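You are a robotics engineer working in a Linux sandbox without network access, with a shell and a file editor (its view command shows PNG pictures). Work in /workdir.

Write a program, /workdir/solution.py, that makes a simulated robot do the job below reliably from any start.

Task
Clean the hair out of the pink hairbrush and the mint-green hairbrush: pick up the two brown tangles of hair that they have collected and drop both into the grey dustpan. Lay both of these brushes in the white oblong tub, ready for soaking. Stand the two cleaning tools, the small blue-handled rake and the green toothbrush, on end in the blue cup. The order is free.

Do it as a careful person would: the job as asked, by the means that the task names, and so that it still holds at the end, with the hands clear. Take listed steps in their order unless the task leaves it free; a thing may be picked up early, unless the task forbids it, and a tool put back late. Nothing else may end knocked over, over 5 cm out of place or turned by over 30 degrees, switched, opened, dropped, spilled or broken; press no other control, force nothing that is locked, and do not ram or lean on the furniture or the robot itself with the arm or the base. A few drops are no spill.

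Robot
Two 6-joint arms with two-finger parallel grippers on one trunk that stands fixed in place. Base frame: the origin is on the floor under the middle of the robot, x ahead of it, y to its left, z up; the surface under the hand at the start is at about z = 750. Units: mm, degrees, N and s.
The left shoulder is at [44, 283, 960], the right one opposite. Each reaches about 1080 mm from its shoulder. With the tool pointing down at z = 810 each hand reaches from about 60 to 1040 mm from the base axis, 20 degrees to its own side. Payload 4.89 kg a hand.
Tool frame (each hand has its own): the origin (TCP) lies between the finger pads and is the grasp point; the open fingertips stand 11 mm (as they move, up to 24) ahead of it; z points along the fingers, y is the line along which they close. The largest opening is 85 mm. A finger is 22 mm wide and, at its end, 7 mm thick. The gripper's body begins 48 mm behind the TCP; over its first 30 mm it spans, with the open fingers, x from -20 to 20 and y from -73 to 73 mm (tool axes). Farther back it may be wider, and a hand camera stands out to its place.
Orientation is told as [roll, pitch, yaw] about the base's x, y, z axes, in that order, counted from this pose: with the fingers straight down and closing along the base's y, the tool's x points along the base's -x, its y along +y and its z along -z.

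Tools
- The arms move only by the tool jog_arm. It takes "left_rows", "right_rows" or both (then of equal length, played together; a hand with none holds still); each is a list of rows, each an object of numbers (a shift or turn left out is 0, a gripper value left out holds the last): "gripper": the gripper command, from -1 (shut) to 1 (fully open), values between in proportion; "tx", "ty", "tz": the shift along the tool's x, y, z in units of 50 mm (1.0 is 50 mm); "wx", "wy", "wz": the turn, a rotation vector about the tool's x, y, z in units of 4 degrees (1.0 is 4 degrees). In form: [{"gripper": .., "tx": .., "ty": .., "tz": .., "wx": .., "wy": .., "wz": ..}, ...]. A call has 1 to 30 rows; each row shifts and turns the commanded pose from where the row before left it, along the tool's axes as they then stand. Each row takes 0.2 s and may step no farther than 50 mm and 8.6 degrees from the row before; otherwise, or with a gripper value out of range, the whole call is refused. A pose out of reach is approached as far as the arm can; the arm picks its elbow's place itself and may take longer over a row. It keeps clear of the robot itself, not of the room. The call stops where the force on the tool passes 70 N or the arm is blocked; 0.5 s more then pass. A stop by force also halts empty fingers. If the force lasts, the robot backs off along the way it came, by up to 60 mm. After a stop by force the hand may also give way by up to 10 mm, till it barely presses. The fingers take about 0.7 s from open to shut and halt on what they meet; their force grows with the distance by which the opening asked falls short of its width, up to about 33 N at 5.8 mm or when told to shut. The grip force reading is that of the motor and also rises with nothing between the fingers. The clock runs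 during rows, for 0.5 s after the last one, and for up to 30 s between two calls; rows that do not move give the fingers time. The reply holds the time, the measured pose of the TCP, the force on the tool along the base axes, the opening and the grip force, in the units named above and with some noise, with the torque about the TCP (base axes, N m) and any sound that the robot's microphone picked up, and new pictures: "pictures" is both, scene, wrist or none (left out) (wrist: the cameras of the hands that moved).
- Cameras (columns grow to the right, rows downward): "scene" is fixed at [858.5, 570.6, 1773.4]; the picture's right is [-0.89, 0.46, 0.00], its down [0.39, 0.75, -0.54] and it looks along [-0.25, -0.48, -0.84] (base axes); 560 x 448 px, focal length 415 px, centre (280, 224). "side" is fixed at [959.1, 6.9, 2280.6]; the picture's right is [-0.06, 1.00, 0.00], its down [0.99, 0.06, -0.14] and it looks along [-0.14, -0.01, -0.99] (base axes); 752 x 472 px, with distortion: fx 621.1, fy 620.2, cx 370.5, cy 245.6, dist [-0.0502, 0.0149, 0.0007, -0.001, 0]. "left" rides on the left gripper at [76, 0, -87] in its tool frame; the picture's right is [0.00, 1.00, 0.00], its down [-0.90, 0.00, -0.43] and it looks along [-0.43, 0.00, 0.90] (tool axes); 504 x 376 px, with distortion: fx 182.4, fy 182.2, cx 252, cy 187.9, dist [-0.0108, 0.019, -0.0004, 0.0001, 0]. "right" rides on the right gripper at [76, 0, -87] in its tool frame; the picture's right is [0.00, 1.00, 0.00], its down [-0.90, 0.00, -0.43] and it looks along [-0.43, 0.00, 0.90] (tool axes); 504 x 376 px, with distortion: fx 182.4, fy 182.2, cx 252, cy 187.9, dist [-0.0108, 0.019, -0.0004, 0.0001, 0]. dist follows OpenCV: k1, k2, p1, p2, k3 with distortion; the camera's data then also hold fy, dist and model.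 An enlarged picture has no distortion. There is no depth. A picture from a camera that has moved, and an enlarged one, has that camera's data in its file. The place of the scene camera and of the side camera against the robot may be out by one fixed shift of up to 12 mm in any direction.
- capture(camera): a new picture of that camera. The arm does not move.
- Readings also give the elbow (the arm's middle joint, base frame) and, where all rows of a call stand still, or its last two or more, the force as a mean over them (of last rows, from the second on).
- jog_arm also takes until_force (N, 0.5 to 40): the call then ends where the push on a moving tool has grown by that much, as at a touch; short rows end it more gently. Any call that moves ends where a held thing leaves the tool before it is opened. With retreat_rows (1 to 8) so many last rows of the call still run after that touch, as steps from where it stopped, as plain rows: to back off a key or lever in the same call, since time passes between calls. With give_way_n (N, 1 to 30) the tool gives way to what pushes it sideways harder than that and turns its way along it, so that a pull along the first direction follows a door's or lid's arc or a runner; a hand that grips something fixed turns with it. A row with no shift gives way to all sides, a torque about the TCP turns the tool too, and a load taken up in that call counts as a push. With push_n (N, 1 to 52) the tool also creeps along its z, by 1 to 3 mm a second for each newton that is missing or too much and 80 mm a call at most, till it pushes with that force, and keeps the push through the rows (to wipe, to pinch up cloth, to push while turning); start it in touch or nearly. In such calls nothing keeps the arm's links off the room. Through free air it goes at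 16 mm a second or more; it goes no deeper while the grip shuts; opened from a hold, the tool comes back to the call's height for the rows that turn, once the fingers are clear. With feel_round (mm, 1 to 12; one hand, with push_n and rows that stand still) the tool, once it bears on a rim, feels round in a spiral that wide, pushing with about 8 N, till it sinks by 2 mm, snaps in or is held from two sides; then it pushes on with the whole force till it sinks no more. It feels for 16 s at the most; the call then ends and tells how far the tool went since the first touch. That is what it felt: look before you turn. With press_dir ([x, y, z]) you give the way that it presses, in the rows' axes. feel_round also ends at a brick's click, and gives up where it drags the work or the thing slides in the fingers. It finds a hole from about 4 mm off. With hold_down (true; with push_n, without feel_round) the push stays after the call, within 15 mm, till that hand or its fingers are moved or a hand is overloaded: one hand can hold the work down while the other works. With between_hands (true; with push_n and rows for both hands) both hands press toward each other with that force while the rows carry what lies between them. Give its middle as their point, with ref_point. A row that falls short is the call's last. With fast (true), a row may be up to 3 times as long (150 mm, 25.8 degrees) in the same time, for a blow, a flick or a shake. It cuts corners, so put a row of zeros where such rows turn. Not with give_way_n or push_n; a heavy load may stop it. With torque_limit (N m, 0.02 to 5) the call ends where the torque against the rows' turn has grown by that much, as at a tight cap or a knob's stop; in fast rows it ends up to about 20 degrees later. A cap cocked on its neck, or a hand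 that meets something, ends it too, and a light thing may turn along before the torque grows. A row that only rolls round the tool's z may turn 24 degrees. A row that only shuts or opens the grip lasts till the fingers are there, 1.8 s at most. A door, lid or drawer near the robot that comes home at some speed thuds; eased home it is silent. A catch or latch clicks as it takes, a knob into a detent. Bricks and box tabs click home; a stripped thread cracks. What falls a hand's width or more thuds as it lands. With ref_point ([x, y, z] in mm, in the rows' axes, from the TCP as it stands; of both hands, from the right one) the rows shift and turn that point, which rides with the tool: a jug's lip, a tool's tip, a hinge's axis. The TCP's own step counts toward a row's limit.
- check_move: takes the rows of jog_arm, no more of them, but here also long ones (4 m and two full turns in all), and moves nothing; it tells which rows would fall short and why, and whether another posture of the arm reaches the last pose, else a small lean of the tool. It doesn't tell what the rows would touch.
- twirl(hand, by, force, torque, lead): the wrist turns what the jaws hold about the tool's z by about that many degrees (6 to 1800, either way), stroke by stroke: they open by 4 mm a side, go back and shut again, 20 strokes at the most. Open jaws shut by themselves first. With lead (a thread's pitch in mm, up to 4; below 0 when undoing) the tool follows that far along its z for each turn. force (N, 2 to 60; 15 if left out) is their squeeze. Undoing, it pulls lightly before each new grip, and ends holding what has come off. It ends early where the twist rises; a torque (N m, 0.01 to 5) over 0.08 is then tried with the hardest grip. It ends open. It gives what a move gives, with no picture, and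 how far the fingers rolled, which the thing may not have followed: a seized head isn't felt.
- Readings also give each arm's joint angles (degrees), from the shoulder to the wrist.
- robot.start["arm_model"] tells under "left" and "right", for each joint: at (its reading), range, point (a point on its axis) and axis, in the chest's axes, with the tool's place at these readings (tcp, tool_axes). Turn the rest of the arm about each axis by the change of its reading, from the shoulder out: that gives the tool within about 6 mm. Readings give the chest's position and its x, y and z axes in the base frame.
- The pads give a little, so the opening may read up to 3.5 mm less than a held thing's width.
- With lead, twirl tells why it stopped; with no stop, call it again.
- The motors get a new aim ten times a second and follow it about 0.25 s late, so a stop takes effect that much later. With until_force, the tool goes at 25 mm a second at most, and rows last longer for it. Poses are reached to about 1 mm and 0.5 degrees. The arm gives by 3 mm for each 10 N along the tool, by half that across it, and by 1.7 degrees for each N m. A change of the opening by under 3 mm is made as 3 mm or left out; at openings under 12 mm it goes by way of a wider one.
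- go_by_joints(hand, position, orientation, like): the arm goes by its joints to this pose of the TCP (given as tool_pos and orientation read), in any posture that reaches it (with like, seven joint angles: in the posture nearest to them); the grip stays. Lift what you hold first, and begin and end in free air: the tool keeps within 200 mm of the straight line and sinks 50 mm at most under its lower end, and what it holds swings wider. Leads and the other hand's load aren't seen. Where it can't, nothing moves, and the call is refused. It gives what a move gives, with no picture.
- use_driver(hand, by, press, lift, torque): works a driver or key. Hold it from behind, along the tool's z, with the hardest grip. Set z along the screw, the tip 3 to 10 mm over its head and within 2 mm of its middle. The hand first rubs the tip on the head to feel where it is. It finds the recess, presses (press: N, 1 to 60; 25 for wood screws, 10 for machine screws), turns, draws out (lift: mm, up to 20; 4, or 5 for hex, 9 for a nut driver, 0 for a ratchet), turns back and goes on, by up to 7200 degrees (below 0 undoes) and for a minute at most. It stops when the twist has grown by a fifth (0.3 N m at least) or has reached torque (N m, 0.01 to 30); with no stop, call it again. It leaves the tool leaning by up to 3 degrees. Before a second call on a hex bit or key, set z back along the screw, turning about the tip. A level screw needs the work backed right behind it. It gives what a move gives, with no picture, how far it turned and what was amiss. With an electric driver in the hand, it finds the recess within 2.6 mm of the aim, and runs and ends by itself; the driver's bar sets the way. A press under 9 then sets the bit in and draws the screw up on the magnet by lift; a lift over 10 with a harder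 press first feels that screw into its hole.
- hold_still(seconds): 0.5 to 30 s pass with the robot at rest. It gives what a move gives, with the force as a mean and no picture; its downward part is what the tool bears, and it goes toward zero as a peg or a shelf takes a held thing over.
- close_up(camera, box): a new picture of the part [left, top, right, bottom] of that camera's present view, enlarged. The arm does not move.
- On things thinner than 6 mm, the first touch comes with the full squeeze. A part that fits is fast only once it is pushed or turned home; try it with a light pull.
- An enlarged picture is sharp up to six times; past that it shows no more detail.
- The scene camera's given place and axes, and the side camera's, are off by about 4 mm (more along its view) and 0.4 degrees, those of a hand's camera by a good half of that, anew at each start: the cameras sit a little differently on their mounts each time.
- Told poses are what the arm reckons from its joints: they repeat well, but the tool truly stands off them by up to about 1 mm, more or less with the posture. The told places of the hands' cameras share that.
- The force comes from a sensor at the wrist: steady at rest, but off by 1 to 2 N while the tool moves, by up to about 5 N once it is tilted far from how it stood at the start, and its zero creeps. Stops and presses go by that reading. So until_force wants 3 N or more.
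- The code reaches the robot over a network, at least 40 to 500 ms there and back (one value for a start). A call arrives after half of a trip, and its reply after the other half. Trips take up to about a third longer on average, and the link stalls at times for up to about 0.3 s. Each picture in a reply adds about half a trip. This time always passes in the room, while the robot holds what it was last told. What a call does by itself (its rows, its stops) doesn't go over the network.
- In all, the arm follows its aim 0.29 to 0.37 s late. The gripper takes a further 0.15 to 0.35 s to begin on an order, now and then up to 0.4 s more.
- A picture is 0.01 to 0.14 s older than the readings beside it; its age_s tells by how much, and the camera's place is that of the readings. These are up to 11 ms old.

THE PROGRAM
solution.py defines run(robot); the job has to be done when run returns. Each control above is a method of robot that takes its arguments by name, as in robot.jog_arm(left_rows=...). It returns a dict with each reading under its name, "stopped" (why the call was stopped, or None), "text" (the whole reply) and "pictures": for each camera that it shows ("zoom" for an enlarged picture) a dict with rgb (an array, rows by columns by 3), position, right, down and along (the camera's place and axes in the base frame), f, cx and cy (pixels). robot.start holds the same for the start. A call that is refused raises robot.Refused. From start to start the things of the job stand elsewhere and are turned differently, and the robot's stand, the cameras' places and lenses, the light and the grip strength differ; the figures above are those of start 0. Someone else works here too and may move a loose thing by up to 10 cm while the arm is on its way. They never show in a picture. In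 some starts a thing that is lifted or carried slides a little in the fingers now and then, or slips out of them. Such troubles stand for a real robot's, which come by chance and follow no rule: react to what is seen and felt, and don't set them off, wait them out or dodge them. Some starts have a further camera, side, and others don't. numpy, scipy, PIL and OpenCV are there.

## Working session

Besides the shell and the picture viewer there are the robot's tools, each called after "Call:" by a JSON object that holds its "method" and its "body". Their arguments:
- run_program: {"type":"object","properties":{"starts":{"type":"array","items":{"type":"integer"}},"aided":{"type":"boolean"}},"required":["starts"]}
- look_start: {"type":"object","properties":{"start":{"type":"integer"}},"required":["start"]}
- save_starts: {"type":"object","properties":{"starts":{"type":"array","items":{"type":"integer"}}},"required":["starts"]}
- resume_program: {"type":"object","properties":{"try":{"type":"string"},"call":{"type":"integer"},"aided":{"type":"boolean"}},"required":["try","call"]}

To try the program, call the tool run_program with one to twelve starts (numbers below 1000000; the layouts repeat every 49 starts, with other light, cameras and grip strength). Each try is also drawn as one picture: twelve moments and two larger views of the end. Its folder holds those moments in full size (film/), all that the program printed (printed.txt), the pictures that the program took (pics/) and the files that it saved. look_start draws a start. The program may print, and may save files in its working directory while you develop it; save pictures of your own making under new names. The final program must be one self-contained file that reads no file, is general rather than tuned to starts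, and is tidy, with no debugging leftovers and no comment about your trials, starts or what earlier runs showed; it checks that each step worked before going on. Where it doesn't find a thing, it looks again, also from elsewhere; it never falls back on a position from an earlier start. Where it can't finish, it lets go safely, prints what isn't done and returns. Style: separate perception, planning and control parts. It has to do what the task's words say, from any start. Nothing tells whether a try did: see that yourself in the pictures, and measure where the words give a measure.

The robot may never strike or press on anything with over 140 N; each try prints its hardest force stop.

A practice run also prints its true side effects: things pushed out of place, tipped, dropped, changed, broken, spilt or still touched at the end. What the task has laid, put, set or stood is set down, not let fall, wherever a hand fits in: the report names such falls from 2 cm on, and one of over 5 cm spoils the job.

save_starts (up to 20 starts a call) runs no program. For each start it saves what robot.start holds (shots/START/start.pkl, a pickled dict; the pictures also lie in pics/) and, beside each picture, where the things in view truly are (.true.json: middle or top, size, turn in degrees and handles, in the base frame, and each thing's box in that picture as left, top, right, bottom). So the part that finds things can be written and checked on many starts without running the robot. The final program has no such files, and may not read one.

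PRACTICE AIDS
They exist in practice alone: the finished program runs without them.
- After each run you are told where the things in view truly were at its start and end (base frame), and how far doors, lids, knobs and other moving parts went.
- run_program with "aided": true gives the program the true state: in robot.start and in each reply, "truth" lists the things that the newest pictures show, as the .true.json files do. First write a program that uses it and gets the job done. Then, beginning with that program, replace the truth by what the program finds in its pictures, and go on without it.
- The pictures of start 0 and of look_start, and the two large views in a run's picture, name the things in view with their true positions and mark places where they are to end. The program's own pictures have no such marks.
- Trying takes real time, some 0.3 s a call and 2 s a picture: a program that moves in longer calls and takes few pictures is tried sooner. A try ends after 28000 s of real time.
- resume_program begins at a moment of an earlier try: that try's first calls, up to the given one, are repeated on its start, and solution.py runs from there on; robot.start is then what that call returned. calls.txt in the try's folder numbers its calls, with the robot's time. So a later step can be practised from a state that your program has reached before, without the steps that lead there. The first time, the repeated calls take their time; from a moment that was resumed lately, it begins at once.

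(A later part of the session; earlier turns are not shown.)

```bash
cd /workdir; cat src/c_planning.py
```

```text
# =============================================================================
# Planning
# =============================================================================

Posture = namedtuple("Posture", "tool elbow wrist knuckle sideways strain")


class Arm:
    """Closed-form kinematics, elbow up. A state is the TCP's x, y, z and the wrist's pitch, roll and spin."""

    def __init__(self, model, chest):
        points, sideways = np.array(model["point"]), np.array(model["axis"][1])
        self.base = points[0] + chest
        self.upper = np.linalg.norm(np.cross(points[3] - points[1], sideways))
        self.fore = np.linalg.norm(np.cross(points[4] - points[3], sideways))
        self.link, self.hand = np.abs(np.array(model["axis"][5:]) @ (model["tcp"] - points[5]))
        self.offset = (points[5] - points[0]) @ sideways
        self.ranges = np.array(model["range"]) + (4, -4)

    def bearing(self, points, offset=0.0):
        x, y = np.moveaxis(points[..., :2] - self.base[:2], -1, 0)
        return np.degrees(np.arctan2(y, x) - np.arcsin(np.clip(offset / np.hypot(x, y), -1, 1)))

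    def state_of(self, tools):
        heading = self.bearing(tools[..., :3, 3] - self.hand * tools[..., :3, 2], self.offset)
        wrist = turn("z", -heading) @ tools @ DOWN
        angles = [np.arctan2(wrist[..., 0, 2], wrist[..., 2, 2]), np.arcsin(-wrist[..., 1, 2].clip(-1, 1)),
                  np.arctan2(wrist[..., 1, 0], wrist[..., 1, 1])]
        return np.concatenate([tools[..., :3, 3], np.degrees(np.stack(angles, axis=-1))], axis=-1)

    def posture(self, states, least_bend=12.0):
        """The tool's pose and the arm's joints for each state; the strain is infinite out of reach."""
        point, (pitch, roll, spin) = states[..., :3], np.moveaxis(states[..., 3:], -1, 0)
        heading = turn("z", self.bearing(point, self.offset + self.hand * np.sin(np.radians(roll))))
        link = heading @ turn("y", pitch)
        tool = moved(link @ turn("x", roll) @ turn("z", spin) @ DOWN, point)
        knuckle = point - self.hand * tool[..., :3, 2]
        ahead, sideways = heading[..., :3, 0], heading[..., :3, 1] * self.offset
        wrist = knuckle - self.link * link[..., :3, 0] - sideways
        out, rise = np.sum((wrist - self.base) * ahead, axis=-1), wrist[..., 2] - self.base[2]
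        cosine = (out ** 2 + rise ** 2 - self.upper ** 2 - self.fore ** 2) / (2 * self.upper * self.fore)
        bend = np.arccos(cosine.clip(-1, 1))
        lean = np.arctan2(out, rise) - np.arctan2(self.fore * np.sin(bend), self.upper + self.fore * np.cos(bend))
        elbow = self.base + self.upper * (np.sin(lean)[..., None] * ahead + np.cos(lean)[..., None] * UP)
        lean, bend = np.degrees(lean), np.degrees(bend)
        allowed = (bend > least_bend) & (bend < 150) & (np.abs(roll) < 72) & (out > 120)
        for joint, angle in ((1, lean), (4, lean + bend - pitch), (6, spin)):
            allowed &= (angle > self.ranges[joint, 0]) & (angle < self.ranges[joint, 1])
        strain = 12 * ramp(bend, 40, 12) + np.abs(spin) / 25 + np.abs(roll) / 15
        return Posture(tool, elbow, wrist, knuckle, sideways, np.where(allowed, strain, np.inf))

    def strain(self, tools):
        """The strain of each tool pose; infinite where the arm can't take it."""
        posture = self.posture(self.state_of(tools))
        return np.where(twist(posture.tool, tools) < 1, posture.strain, np.inf)

    def link_spheres(self, posture):
        """Centres and radii of spheres that fill the arm from the shoulder to the last joint."""
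        _, elbow, wrist, knuckle, sideways, _ = posture
        links = ((self.base + sideways, elbow + sideways, 8, 58), (elbow, wrist, 10, 44),
                 (wrist - 0.1 * sideways, wrist + sideways, 5, 42), (wrist + sideways, knuckle, 4, 48))
        centres = np.concatenate([np.linspace(a, b, count, axis=-2) for a, b, count, _ in links], axis=-2)
        return centres, np.concatenate([np.full(count, radius) for _, _, count, radius in links])

    def boxes(self, tool):
        """Boxes that hold the arm and its hand at this tool pose."""
        centres, radii = self.link_spheres(self.posture(self.state_of(tool)))
        links = [(shift(centre), np.full(3, radius)) for centre, radius in zip(centres[::2], radii[::2])]
        return links + boxes_at(tool @ shift(0, 0, -270), HAND_BOXES)


# The gripper's base, the wrist, the camera and the connector, as spheres in the tool frame.
HAND_BODY = np.array([(0, 0, z, 42) for z in range(-112, -270, -30)] + [(50, 0, -100, 12), (-52, 0, -140, 30)]
                     + [(x, y, z, 14) for x in (74, 92) for y in (-9, 9) for z in (-92, -110)], float)
# The same parts, the jaws and the fingers, as boxes from 270 mm behind the TCP on.
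HAND_BOXES = [(-42, 42, -42, 42, 200), (-82, 106, -28, 28, 192), (-20, 20, -70, 70, 245), (-11, 11, -35, 35, 294)]

FOOTPRINTS = {TUB: [(-135, 135, -76, 76, TUB_HEIGHT)], DUSTPAN: [(-43, 172, -123, 123, 55)]}
# The wall, and the left end of the counter, where other things are kept.
ROOM_BOXES = [(COUNTER_BACK, COUNTER_BACK + 400, -2000, 2000, 2000),
              (-60, COUNTER_BACK, COUNTER_LEFT + 20, 2000, 40), (0, COUNTER_BACK, COUNTER_LEFT + 170, 2000, 220)]
ROBOT_BOXES = [(-150, 170, -560, 560, 60), (-80, 60, -50, 50, 1200)]
PARKED = {"left": moved(DOWN, (400, 640, 1170)), "right": moved(DOWN, (400, -640, 1170))}
PARKED_BOXES = {"left": [(-50, 480, 480, 850, 750), (-50, 245, 230, 480, 750)],
                "right": [(-50, 480, -850, -480, 750), (-50, 245, -480, -230, 750)]}
SURVEY_POSES = {hand: [moved(turn("y", pitch) @ DOWN, (x, y, 1223)) for x, pitch in ((470, 1), (760, -14))]
                for hand, y in (("left", 300), ("right", -230))}
TANGLE_OPENING = 54.0
GRASP_SLACK = 22.0
FLOORS = {TUB: TUB_FLOOR, DUSTPAN: PAN_FLOOR}
# Berths for a brush in the tub, as (offset from its middle, roll that leans the hand off the wall, lift).
# The makeshift ones are close beside the other brush or on it.
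SIDE_BERTHS = lattice((33, 37, 27), (10, 15, 20, 26), [0])
MAKESHIFT_BERTHS = lattice((-10, 0, 14, 27), (0, 4, 10, 20), (12, 20, 28, 38))
MAKESHIFT_COST = 60.0
CUP_RETREAT = shift(0, 0, -100)
CUP_BERTH = "the room that a tool in the cup may lean into"


def boxes_at(pose, boxes):
    """Boxes as pairs of the frame at their middle and their half sizes."""
    return [(pose @ shift((x0 + x1) / 2, (y0 + y1) / 2, top / 2), np.array([x1 - x0, y1 - y0, top]) / 2)
            for x0, x1, y0, y1, top in boxes]


def skin(name):
    """Points spread over a rod's underside and top."""
    return np.vstack([lattice(np.linspace(x0, x1, int((x1 - x0) / 10) + 2), (y0, 0, y1), (2, top))
                      for x0, x1, y0, y1, top in BOXES[name]])


def distance_to(boxes, centres, radii=0.0, enough=40.0):
    """For each row of spheres, its least distance to the boxes, up to `enough`."""
    radii = np.broadcast_to(radii, centres.shape[:-1])
    least = np.full(radii.shape, enough)
    for pose, half in boxes:
        extent = np.abs(pose[:3, :3]) @ half + enough
        near = np.abs(centres[..., 0] - pose[0, 3]) - radii < extent[0]
        near &= np.abs(centres[..., 1] - pose[1, 3]) - radii < extent[1]
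        if near.any():
            beyond = np.abs((centres[near] - pose[:3, 3]) @ pose[:3, :3]) - half
            distance = np.linalg.norm(np.maximum(beyond, 0), axis=1) + np.minimum(beyond.max(axis=1), 0)
            least[near] = np.minimum(least[near], distance - radii[near])
    return least.min(axis=-1)


def tips_at(orientations, points, opening):
    """Tool poses whose shut fingers reach down to the points, and no corner of the open ones lower."""
    lean_x, lean_y = orientations[..., 2, 0], orientations[..., 2, 1]
    corner = -np.sign(lean_x) * 11 * ramp(np.abs(lean_x), 0.1, 0.7)
    tools = moved(orientations, points - fingertip(10) * orientations[..., :3, 2]
                  - corner[..., None] * orientations[..., :3, 0] * (1, 1, 0))
    return moved(tools, (11 * np.abs(lean_x) + (opening / 2 + 7) * np.abs(lean_y))[..., None] * UP)


def approach(tools, rise, back):
    """For each tool pose the way to it: a pose to look from, one close above it, and itself."""
    jaw = tools[..., :3, 1]
    above = moved(tools, rise * unit(UP - jaw * jaw[..., 2:]))
    return np.stack([moved(above, back * unit(UP - 2 * tools[..., :3, 2])), above, tools], axis=-3)


def rod_grasps(name, for_cup):
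    """For each grip of a rod: the opening, tool poses in its frame with the fingertips down beside it, and costs."""
    rod = ROD[name]
    if for_cup:
        pitch, roll, spin = lattice((-28, -35, -45), [0], [180]).T
    else:
        pitch, roll, spin = lattice(range(-60, 61, 10), (0, -5, 5, -10, 10) if name in BRUSHES else [0], (0, 180)).T
    orientations = turn("x", roll) @ turn("y", pitch) @ turn("z", spin) @ DOWN
    handle_unseen = (spin == 180) == (name in BRUSHES)
    costs = 0.5 * np.abs(pitch) + 3 * np.abs(roll) + 8 * handle_unseen
    for rank, (x, width) in enumerate([rod.standing_grip] if for_cup else rod.grips):
        tips = np.array([x, 0, 0.3 if name in BRUSHES else -0.7])
        yield width + GRASP_SLACK, tips_at(orientations, tips, width + GRASP_SLACK), costs + 15 * rank


Way = namedtuple("Way", "hand look above touch end opening cost")
Goal = namedtuple("Goal", "vessel poses costs rise back")
Load = namedtuple("Load", "name pose way")


class Planner:
    """Chooses hands, grasps, releases and paths that are in reach and keep clear of the scene."""

    def __init__(self, start, scene):
        self.arms = {hand: Arm(start["arm_model"][hand], start["chest position"]) for hand in HANDS}
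        self.scene = scene
        self.failed_poses = {hand: [] for hand in HANDS}

    # ---- collisions

    def obstacles(self, hand, without=(), beside=()):
        """The boxes that a hand has to keep out of; `beside` are poses of the other hand, which else is parked."""
        scene, other = self.scene, other_hand(hand)
        boxes = boxes_at(flat(0, 0), ROBOT_BOXES + PARKED_BOXES[other])
        for tool in beside:
            boxes += self.arms[other].boxes(tool)
        if scene.counter is not None:
            boxes += boxes_at(scene.counter, ROOM_BOXES)
        for name, pose in scene.poses.items():
            if name not in without:
                boxes += boxes_at(pose, BOXES[name])
        if CUP in scene.poses:
            for angle in range(45, 360, 45):
                boxes += boxes_at(scene.poses[CUP] @ turn("z", angle), BOXES[CUP])
            for name, pose in scene.standing.items():
                length = 2 * ROD[name].half_length
                if CUP_BERTH not in without:
                    boxes += boxes_at(scene.poses[CUP], [(*(0.45 * length * np.array([-1, 1, -1, 1])), length)])
                elif pose is not None:
                    boxes += boxes_at(pose, [(-length / 2, length / 2 - CUP_HEIGHT, -15, 15, 12)])
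        if TANGLE not in without:
            for (x, y, z), _ in scene.tangles:
                boxes += boxes_at(flat(x, y), [(-16, 16, -16, 16, 1.5 * (z - TABLE))])
        return boxes

    def clearance(self, hand, posture, opening, boxes, load=None):
        """The room to spare round the arm, the hand and its load (points in the tool frame)."""
        fingers = gripper_spheres(opening)
        centres, radii = self.arms[hand].link_spheres(posture)
        centres = np.concatenate([centres, carry(posture.tool, HAND_BODY[:, :3])], axis=-2)
        radii = np.concatenate([radii + 10, HAND_BODY[:, 3] + 8])
        room = np.minimum(distance_to(boxes, centres, radii), np.min(centres[..., 2] - radii, axis=-1) - TABLE - 12)
        room = np.minimum(room, distance_to(boxes, carry(posture.tool, fingers[:, :3]), fingers[:, 3] + 3))
        return room if load is None else np.minimum(room, distance_to(boxes, carry(posture.tool, load)))

    def _strain(self, hand, ways):
        arm = self.arms[hand]
        unbroken = np.ptp(arm.state_of(ways)[..., 5], axis=-1) < 90
        tried = sum(np.any((gap(ways, pose) < 25) & (twist(ways, pose) < 15), axis=-1)
                    for pose in self.failed_poses[hand])
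        return np.where(unbroken, arm.strain(ways).max(axis=-1) + 25 * tried, np.inf)

    def _crowding(self, hand, ways, opening, boxes, load=None):
        """A cost for how near each way comes to the boxes, the fingers' shutting at its end included."""
        arm = self.arms[hand]
        states = arm.state_of(ways)
        between = np.linspace(states[:, :-1], states[:, 1:], 3, endpoint=False)
        states = np.concatenate([*between, states[:, -1:]], axis=1)
        room = self.clearance(hand, arm.posture(states), opening, boxes, load).min(axis=-1)
        fingers = np.vstack([gripper_spheres(width) for width in np.arange(opening, -1, -14)])
        room = np.minimum(room, distance_to(boxes, carry(ways[:, -1], fingers[:, :3]), fingers[:, 3] + 3))
        return np.where(room > 0, 12 * ramp(room, 8, 0), np.inf)

    def _best(self, hands, ways, costs, opening, without, load=None, beside=()):
        """The cheapest of the ways that one of the hands can go, or None."""
        best = None
        for hand in hands:
            totals = costs + self._strain(hand, ways)
            order = np.argsort(totals)[:np.isfinite(totals).sum()]
            boxes = self.obstacles(hand, without, beside)
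            for first in range(0, len(order), 24):
                batch = order[first:first + 24]
                if best and totals[batch[0]] >= best.cost - 4:
                    break
                checked = totals[batch] + self._crowding(hand, ways[batch], opening, boxes, load)
                if checked.min() < (best.cost if best else np.inf):
                    best = Way(hand, *ways[batch[np.argmin(checked)], [0, 1, 2, -1]], opening, checked.min())
        return best

    # ---- free moves

    def path(self, hand, start, end, opening, load, other_tool):
        """Tool poses from one free pose to another: the lowest roomy path, else the least tight one; or None."""
        arm, boxes = self.arms[hand], self.obstacles(hand, beside=[other_tool])
        ends = arm.state_of(np.array([start, end]))
        ends[:, 5] = ends[:, 5].clip(*(arm.ranges[6] * 0.999))
        spare = self.clearance(hand, arm.posture(ends), opening, boxes, load) - 2
        detours = lattice(range(0, 361, 30), (0, 40, 120, 240))
        best, best_slack = None, -np.inf
        for lift, swerve in sorted(detours.tolist(), key=lambda detour: detour[0] + 1.5 * detour[1]):
            states = self._detour(arm.base, ends, lift, swerve)
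            posture = arm.posture(states, least_bend=5.0)
            if not np.all(np.isfinite(posture.strain) | (gap(posture.tool, start) < 60)):
                continue
            room = self.clearance(hand, posture, opening, boxes, load)
            wanted = np.minimum(spare[0] + 0.1 * gap(posture.tool, start), spare[1] + 0.1 * gap(posture.tool, end))
            slack = np.min(room - np.minimum(wanted, 22))
< truncated lines 261-343 >
... return cheapest(options)

    def sidestep(self, way):
        """A single pose beside a way's first, with room under the hand for a brush's head."""
        asides = np.array([50, -50, 30, -30])
        tools = way.look @ flat(0, asides, z=0)
        head = lattice(range(-30, 31, 15), range(-30, 31, 15), (30, 55))
        return self._best([way.hand], approach(tools, 0, 0), 50 - np.abs(asides), 0, (TANGLE,), head)

    def drop(self, hand, last=None):
        """The way to let a tangle go just above a free part of the dustpan's floor."""
        points = carry(self.scene.poses[DUSTPAN], lattice([45], (-45, 0, 45), [PAN_FLOOR + 20]))
        taken = sum(100 * ramp(np.linalg.norm(points - tangle.point, axis=1), 90, 20) for tangle in self.scene.tangles)
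        which, spin, pitch = lattice(range(3), range(0, 360, 15), (0, -15, 15)).T
        which = which.astype(int)
        tools = tips_at(turn("z", spin) @ turn("y", pitch) @ DOWN, points[which], TANGLE_OPENING)
        costs = (taken + np.array([0, 20, 0]))[which] + 0.5 * np.abs(pitch) + unlike(tools, last)
        return self._best([hand], approach(tools, 70, 70), costs, TANGLE_OPENING, (TANGLE,))

    # ---- brushes and tools

    def goal(self, name):
        return self._tub_goal(name) if name in BRUSHES else self._cup_goal(name)

    def _tub_goal(self, name):
        """Free poses along the tub's sides, and makeshift ones too if no hand easily gets to one of those."""
        opening, grasps, costs = next(rod_grasps(name, False))
        goal = self._berths_goal(name, SIDE_BERTHS)
        if self._transfer(name, np.eye(4), bare_ways(HANDS, [grasps[np.argmin(costs)]], opening), goal):
            return goal
        return self._berths_goal(name, np.vstack([SIDE_BERTHS, MAKESHIFT_BERTHS]))

    def _berths_goal(self, name, berths):
        tub, axis = self.scene.poses[TUB], ROD[name].height
        side, which, yaw = lattice((-1, 1), range(len(berths)), (0, 180)).T
        offset, roll, lift = berths[which.astype(int)].T
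        poses = (tub @ flat(0, side * offset, z=TUB_FLOOR + axis + 2 + 0.4 * roll + lift)
                 @ turn("x", side * roll) @ turn("z", yaw) @ shift(0, 0, -axis))
        costs = 0.3 * roll + np.where(lift > 0, MAKESHIFT_COST + 2 * lift, 0.8 * np.abs(offset - 33))
        free = distance_to(self.obstacles(HANDS[0], (name, TUB, TANGLE)), carry(poses, skin(name))) > 2
        return Goal(TUB, poses[free], costs[free], 95, 50)

    def _cup_goal(self, name):
        """Poses in the cup that lean away from the hand, lest the tool fall into it, and along a tool already there."""
        heading, lean, lift = lattice(range(0, 360, 10), (14, 9, 4), (4, 9)).T
        toward_hand = turn("z", heading)[:, :3, 0]
        feet, costs = 7 * toward_hand, 2 * (14 - lean) + lift
        for other in self.scene.standing.values():
            if other is not None:
                free_side = unit(other[:3, 0] * (1, 1, 0))
                feet, costs = 16 * free_side + 8 * UP, costs + 30 * (1 - toward_hand @ free_side)
        poses = turn("z", heading) @ turn("y", 90 - lean) @ shift(-ROD[name].half_length, 0, -ROD[name].height)
        poses = moved(poses, spot(self.scene.poses[CUP], 0, 0, CUP_FLOOR) + feet + lift[:, None] * UP)
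        return Goal(CUP, poses, costs, 125 if self.scene.standing else 115, 80)

    @staticmethod
    def table_goal(pose):
        return Goal(None, moved(pose, 2 * UP)[None], np.zeros(1), 40, 55)

    def release(self, load, goal, last=None):
        """The way to bring a held rod to one of the goal's poses."""
        name, held, grasp = load
        tools = goal.poses @ inverse(held)
        ways = approach(tools, goal.rise, goal.back)
        costs = goal.costs + unlike(tools, last)
        without = (name, TANGLE, CUP_BERTH) if goal.vessel == CUP else (name, TANGLE)
        if goal.vessel == CUP:
            costs = costs + self.arms[grasp.hand].strain(tools @ CUP_RETREAT)
        if goal.vessel:
            ways, costs = self._looking_past_load(ways, costs, goal.vessel)
        costs = costs + 20 * ~self.scene.on_counter(ways[:, 0, :3, 3], 50)
        if last:
            costs = costs + 30 * ramp(gap(ways[:, 0], last.look), 20, 40)
        opening = grasp.opening - GRASP_SLACK + (11 if name in BRUSHES else 26)
        return self._best([grasp.hand], ways, costs, opening, without, carry(held, skin(name)))

    def lenient_release(self, load, goal, last=None):
        """As a release, but a rod that has swung in the fingers may be laid down with one end first."""
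        for pitch in [0] if goal.vessel == CUP else (0, -6, 6, -12, 12):
            way = self.release(load, goal._replace(poses=moved(goal.poses @ turn("y", pitch), abs(pitch) * UP)), last)
            if way:
                return way
        return None

    @staticmethod
    def _looking_past_load(ways, costs, vessel):
        """The ways, each with several first poses from which the vessel is seen beside the load."""
        above = ways[:, 1]
        if vessel == CUP:
            looks = [(above @ shift(0, aside, -40) @ turn("y", 12), 0) for aside in (50, -50)]
        else:
            uphill = above[:, :3, 1] * np.sign(above[:, 2:3, 1])
            looks = [(moved(ways[:, 0], aside * uphill), cost) for aside, cost in ((100, 0), (50, 15), (0, 30))]
        return (np.concatenate([np.concatenate([look[:, None], ways[:, 1:]], axis=1) for look, _ in looks]),
                np.concatenate([costs + cost for _, cost in looks]))

    def _grasps(self, name, pose, hand, for_cup, last=None):
        """All the ways to grasp a rod at this pose with this hand, cheapest first."""
        boxes, found = self.obstacles(hand, (name, TANGLE, CUP_BERTH)), []
        for opening, grasps, costs in rod_grasps(name, for_cup):
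            ways = approach(pose @ grasps, 25, 80)
            costs = costs + self._strain(hand, ways) + unlike(ways[:, 2], last)
            usable = np.isfinite(costs)
            if usable.any():
                costs[usable] += self._crowding(hand, ways[usable], opening, boxes)
            found += [Way(hand, *way, way[-1], opening, cost) for way, cost in zip(ways, costs) if np.isfinite(cost)]
        return sorted(found, key=lambda way: way.cost)

    def _in_easy_reach(self, hand, goal, held):
        """The goal without the poses to which a hand can't bring a rod, held like this, with reach to spare."""
        arm = self.arms[hand]
        above = approach(goal.poses @ inverse(held), goal.rise, goal.back)[:, 1]
        strain = arm.strain(moved(above, 12 * unit(above[:, :3, 3] - arm.base)))
        return goal._replace(poses=goal.poses[np.isfinite(strain)], costs=goal.costs[np.isfinite(strain)])

    def _transfer(self, name, pose, grasps, goal):
        """The best of the first few grasps from which the rod can be brought to the goal, or None."""
        options = []
        for grasp in grasps:
            load = Load(name, inverse(grasp.touch) @ pose, grasp)
            near = self._in_easy_reach(grasp.hand, goal, load.pose)
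            if len(near.poses):
                release = self.release(load, near)
                options.append(release and grasp._replace(cost=grasp.cost + release.cost))
                if len(options) == 8 or release and release.cost < MAKESHIFT_COST:
                    break
        return cheapest(options)

    def grasp(self, name, goal, last=None, pose=None):
        """The way to grasp a rod so that the same hand can bring it to the goal, or None."""
        pose = self.scene.poses[name] if pose is None else pose
        return cheapest(self._transfer(name, pose, self._grasps(name, pose, hand, goal.vessel == CUP, last), goal)
                        for hand in hands_for(last))

    def is_attainable(self, name, goal):
        """Whether some grasp would bring a rod to the goal, wherever it lay."""
        opening, grasps, costs = next(rod_grasps(name, goal.vessel == CUP))
        return any(self._transfer(name, np.eye(4), bare_ways([hand], grasps[np.argsort(costs)], opening), goal)
                   for hand in HANDS)

    def free_places(self, name):
        """Level poses for a rod on the open counter, with a cost for the nearness of other things."""
        poses = flat(*lattice(range(300, 951, 40), range(-280, 321, 40), range(0, 360, 30)).T)
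        points = carry(poses, lattice(np.linspace(-1, 1, 9) * ROD[name].half_length, [0], [10]))
        boxes = [box for other, pose in self.scene.poses.items() if other != name
                 for box in boxes_at(pose, BOXES[other] + FOOTPRINTS.get(other, []))]
        boxes += [box for (x, y, _), _ in self.scene.tangles for box in boxes_at(flat(x, y), [(-20, 20, -20, 20, 20)])]
        room = distance_to(boxes, points, enough=110.0)
        seam = np.abs((spot(poses, -25, 0, 0) - self.scene.counter[:3, 3]) @ self.scene.counter[:3, 0])
        usable = self.scene.on_counter(points, 60).all(axis=1) & (room > 45) & (seam > 50)
        return poses[usable], 20 * ramp(room[usable], 110, 45)

    def relay(self, name, goal):
        """A place to lay a rod that can't go to its goal in one grasp, and from which it can; or None."""
        pose = self.scene.poses[name]
        grasps = {hand: self._grasps(name, pose, hand, False) for hand in HANDS}
        places, costs = self.free_places(name)
        costs = costs + gap(places, pose) / 60 + twist(places, pose) / 30
        first, last = np.full((2, len(places)), np.inf)
        _, regrasps, regrasp_costs = next(rod_grasps(name, goal.vessel == CUP))
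        for hand in HANDS:
            for grasp in grasps[hand][:2]:
                ways = approach(places @ inverse(pose) @ grasp.touch, 40, 55)
                first = np.minimum(first, grasp.cost + self._strain(hand, ways))
            onward = regrasp_costs + [self._onward_cost(hand, goal, regrasp) for regrasp in regrasps]
            for index in np.argsort(onward)[:3]:
                ways = approach(places @ regrasps[index], 25, 80)
                last = np.minimum(last, onward[index] + self._strain(hand, ways))
        costs = costs + first + last
        for index in np.argsort(costs)[:min(120, np.isfinite(costs).sum())]:
            stop = self.table_goal(places[index])
            if (any(self._transfer(name, pose, grasps[hand][:2], stop) for hand in HANDS)
                    and self.grasp(name, goal, pose=places[index])):
                return stop
        return None

    def _onward_cost(self, hand, goal, grasp):
        """The least cost, collisions aside, of reaching the goal with the tool at this pose in the rod's frame."""
        near = self._in_easy_reach(hand, goal, inverse(grasp))
        ways = approach(near.poses @ grasp, goal.rise, goal.back)
        return np.min(near.costs + self._strain(hand, ways[:, 1:]), initial=np.inf)

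    def drag(self, name, last=None):
        """The way to set shut fingertips on or behind a rod and to draw it nearer and into the open, or None."""
        options = []
        for hand in hands_for(last):
            for points, pull, pull_cost in self._purchases(name, self._pulls(name, hand)):
                tools, costs = self._presses(name, hand, points)
                ways = np.concatenate([approach(tools, 20, 85), moved(tools, pull)[:, None]], axis=1)
                options.append(self._best([hand], ways, costs + pull_cost + unlike(tools, last), 0, (name, CUP_BERTH)))
                if options[-1]:
                    break
        return cheapest(options)

    def _purchases(self, name, pulls):
        """The best pulls, each with places for the fingertips. A tool rolls under them, so it is rather pushed."""
        pose, tops = self.scene.poses[name], np.insert(ROD[name].tops, 1, 0, axis=1)
        pushes = []
        for pull, cost in pulls:
            along, across, _ = pull @ pose[:3, :3]
            if name in TOOLS and not is_propped(pose) and abs(across) > abs(along):
                pushes.append(([(tops[0, 0] - 24 * along / abs(across), -24 * np.sign(across), 0)], pull, cost - 50))
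        return pushes[:8] + [(tops, pull, cost) for pull, cost in pulls[:8]]

    def _presses(self, name, hand, points):
        """Tool poses, with costs, whose shut fingertips rest on one of these points of a rod's frame."""
        pose = self.scene.poses[name]
        which, swerve, tilt, spin = lattice(range(len(points)), (0, -35, 35, -70, 70), range(0, 56, 5),
                                            (0, -90, 90, -160, 160)).T
        heading = turn("z", self.arms[hand].bearing(pose[:3, 3]) + swerve)
        orientations = heading @ turn("y", -tilt) @ turn("z", spin) @ DOWN
        lowest = -np.clip(orientations[:, 2, :2] / 0.25, -1, 1) * (11, 7)
        tips = np.einsum("nij,nj->ni", orientations[:, :3, :3], np.c_[lowest, np.full(len(lowest), fingertip(0))])
        costs = 3 * which + 0.4 * tilt + 15 * ramp(tilt, 30, 55)
        return moved(orientations, carry(pose, points)[which.astype(int)] - tips), costs

    def _pulls(self, name, hand):
        """Level pulls along which a rod meets nothing, cheapest first."""
        pose, boxes = self.scene.poses[name], self.obstacles(hand, (name, TANGLE, CUP_BERTH))
        heading, length = lattice(range(0, 360, 15), (130, 100, 70, 45)).T
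        pulls = turn("z", heading)[:, :3, 0] * length[:, None]
        points = carry(pose, skin(name)) + 12 * is_propped(pose) * UP
        stages = [points + share * pulls[:, None] for share in np.linspace(0.125, 1, 8)]
        room = np.array([distance_to(boxes, stage, enough=70.0) for stage in stages])
        usable = (room.min(axis=0) > 3) & self.scene.on_counter(stages[-1], 15).all(axis=1)
        remoteness = np.maximum(np.linalg.norm(pose[:2, 3] + pulls[:, :2], axis=1) - 650, 0)
        costs = 15 * ramp(room[-1], 70, 5) + 10 * ramp(room.min(axis=0), 20, 3) + 0.2 * remoteness + 0.02 * length
        return [(pulls[i], costs[i]) for i in np.argsort(costs) if usable[i]]


def spread_out(points):
    """Places on the table under these points, leaving out unknown ones and those close to an earlier one."""
    places = []
    for point in points:
        if point is not None and all(np.linalg.norm(point[:2] - place[:2]) > 80 for place in places):
            places.append(np.r_[point[:2], TABLE])
    return places


def is_propped(pose):
    return pose[2, 3] > TABLE + 8


def bare_ways(hands, tools, opening):
    """Ways that are no more than one tool pose."""
    return [Way(hand, tool, tool, tool, tool, opening, 0.0) for hand in hands for tool in tools]


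def other_hand(hand):
    return HANDS[hand == "left"]


def cheapest(ways):
    return min((way for way in ways if way), key=lambda way: way.cost, default=None)


def hands_for(last):
    """A second plan keeps to the hand of the first."""
    return [last.hand] if last else HANDS


def unlike(tools, last):
    """A cost that makes a second plan keep to the tool's orientation of the first."""
    return np.minimum(twist(tools, last.touch), 40) if last else 0.0
```

```bash
cd /workdir; sed -n 258,346p src/c_planning.py
```

```text
            room = self.clearance(hand, posture, opening, boxes, load)
            wanted = np.minimum(spare[0] + 0.1 * gap(posture.tool, start), spare[1] + 0.1 * gap(posture.tool, end))
            slack = np.min(room - np.minimum(wanted, 22))
            if slack > best_slack + 1 and np.all(room > np.minimum(wanted, 0)):
                best, best_slack = posture.tool, slack
            if best_slack > 0:
                break
        return best

    @staticmethod
    def _detour(shoulder, ends, lift, swerve):
        """States between two ends: raised, and drawn in where they are far out, else bowed out round the shoulder."""
        is_far = np.linalg.norm(ends[:, :3] - shoulder, axis=1, keepdims=True) > 650
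        first, last = vias = ends.copy()
        vias[:, :2] += swerve * is_far * unit(shoulder[:2] - ends[:, :2])
        vias[:, 2] = np.maximum(vias[:, 2], ends[:, 2].min() + lift)
        middle = vias.mean(axis=0)
        middle[:2] += swerve * ~is_far.any() * unit(middle[:2] - shoulder[:2])
        legs = []
        for a, b in itertools.pairwise([ends[0], first, middle, last, ends[1]]):
            count = int(np.ceil(max(np.linalg.norm(b[:3] - a[:3]) / 15, np.linalg.norm(b[3:] - a[3:]) / 4)))
            legs.append(np.linspace(a, b, count, endpoint=False))
        return np.vstack(legs + [ends[1:]])

    def viewpoints(self, point, distance):
        """Ways of one hand, each a single pose, from which its camera sees a point from above and from two sides."""
        options = []
        for hand in HANDS:
            tilt, extra = lattice(range(0, 51, 10), (0, 70, 140)).T
            tools = turn("z", self.arms[hand].bearing(point)) @ turn("y", -tilt) @ DOWN
            tools = moved(tools, point - (distance + extra)[:, None] * tools[:, :3, 2])
            costs = 0.5 * tilt + 0.1 * extra
            options.append([self._best([hand], approach(tools @ shift(*offset, 0), 0, 0), costs, OPEN, ())
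                            for offset in ((-70, 0), (-20, 80), (-20, -80))])
        ways = min(options, key=lambda option: sum(way.cost if way else 100 for way in option))
        return [way for way in ways if way]

    # ---- tangles

    def pinch(self, tangle, retry=0, hands=HANDS, last=None, beside=()):
        """The way to pinch a tangle right above what it rests on; each retry aims a little differently."""
        if tangle.support in BRUSHES:
            tools, costs = self._pinches_on_brush(tangle, retry)
            without = (TANGLE, tangle.support)
        else:
            tools, costs = self._pinches_on_level(tangle, retry)
            without = (TANGLE,)
        hands = [hand for hand in hands if self.drop(hand)]
        costs = costs + unlike(tools, last)
        return self._best(hands, approach(tools, 40, 55), costs, TANGLE_OPENING, without, beside=beside)

    def _pinches_on_brush(self, tangle, retry):
        """The hair's middle between the pads and the fingertips off the bristles, best shutting across the brush."""
        spin, pitch, roll = lattice(range(0, 360, 15), range(-20, 21, 5), (0, -6, 6, -12, 12)).T
        heading = turn("z", yaw_of(self.scene.poses[tangle.support]) + spin)
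        orientations = heading @ turn("y", pitch) @ turn("x", roll) @ DOWN
        depth = (0.7, 0.35, 1.0)[retry % 3] * (tangle.point[2] - TABLE - BRISTLE_HEIGHT + 3)
        depth = np.maximum(depth - 0.12 * np.abs(pitch) - 0.1 * np.abs(roll), 3.2)
        points = tangle.point + depth[:, None] * orientations[:, :3, 2] + (2.0, -2.0)[retry % 2] * heading[:, :3, 0]
        costs = (0.7 * np.abs(pitch) + 1.5 * np.abs(roll) + 5 * (1 - np.cos(np.radians(spin)))
                 + 12 * np.abs(np.sin(np.radians(spin))))
        return moved(orientations, points - fingertip(10) * orientations[:, :3, 2]), costs

    @staticmethod
    def _pinches_on_level(tangle, retry):
        spin, pitch, aside = lattice(range(0, 360, 15), range(-50, 51, 10), (0, -6, 6)).T
        point = np.r_[tangle.point[:2], TABLE + FLOORS.get(tangle.support, 0) + 0.5]
        points = point + (aside - 0.1 * pitch)[:, None] * turn("z", spin)[:, :3, 0]
        variety = 20 * (retry > 0) * np.sin(np.radians(spin - 60 * retry)) ** 2
        return (tips_at(turn("z", spin) @ turn("y", pitch) @ DOWN, points, TANGLE_OPENING),
                0.7 * np.abs(pitch) + 3 * np.abs(aside) + variety)

    def hold(self, brush, last=None):
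        """The way to hold a brush down by its handle so that the other hand can pinch its tangle, or None."""
        tangle, options = self.scene.hair_on(brush), []
        for hand in hands_for(last):
            pinch = self.pinch(tangle, hands=[other_hand(hand)])
            if pinch is None:
                continue
            tools, costs = self._presses(brush, hand, lattice((-80, -60, -40, -15), [0], [13]))
            apart = np.linalg.norm((spot(tools, 0, 0, -150) - tangle.point)[:, :2], axis=1)
            costs = costs + pinch.cost + 40 * ramp(apart, 220, 140) + unlike(tools, last)
            way = self._best([hand], approach(tools, 20, 85), costs, 0, (brush,), beside=[pinch.look, pinch.touch])
            if way and self.pinch(tangle, hands=[pinch.hand], beside=[way.look, way.touch]):
                options.append(way)
        return cheapest(options)

    def sidestep(self, way):
        """A single pose beside a way's first, with room under the hand for a brush's head."""
```

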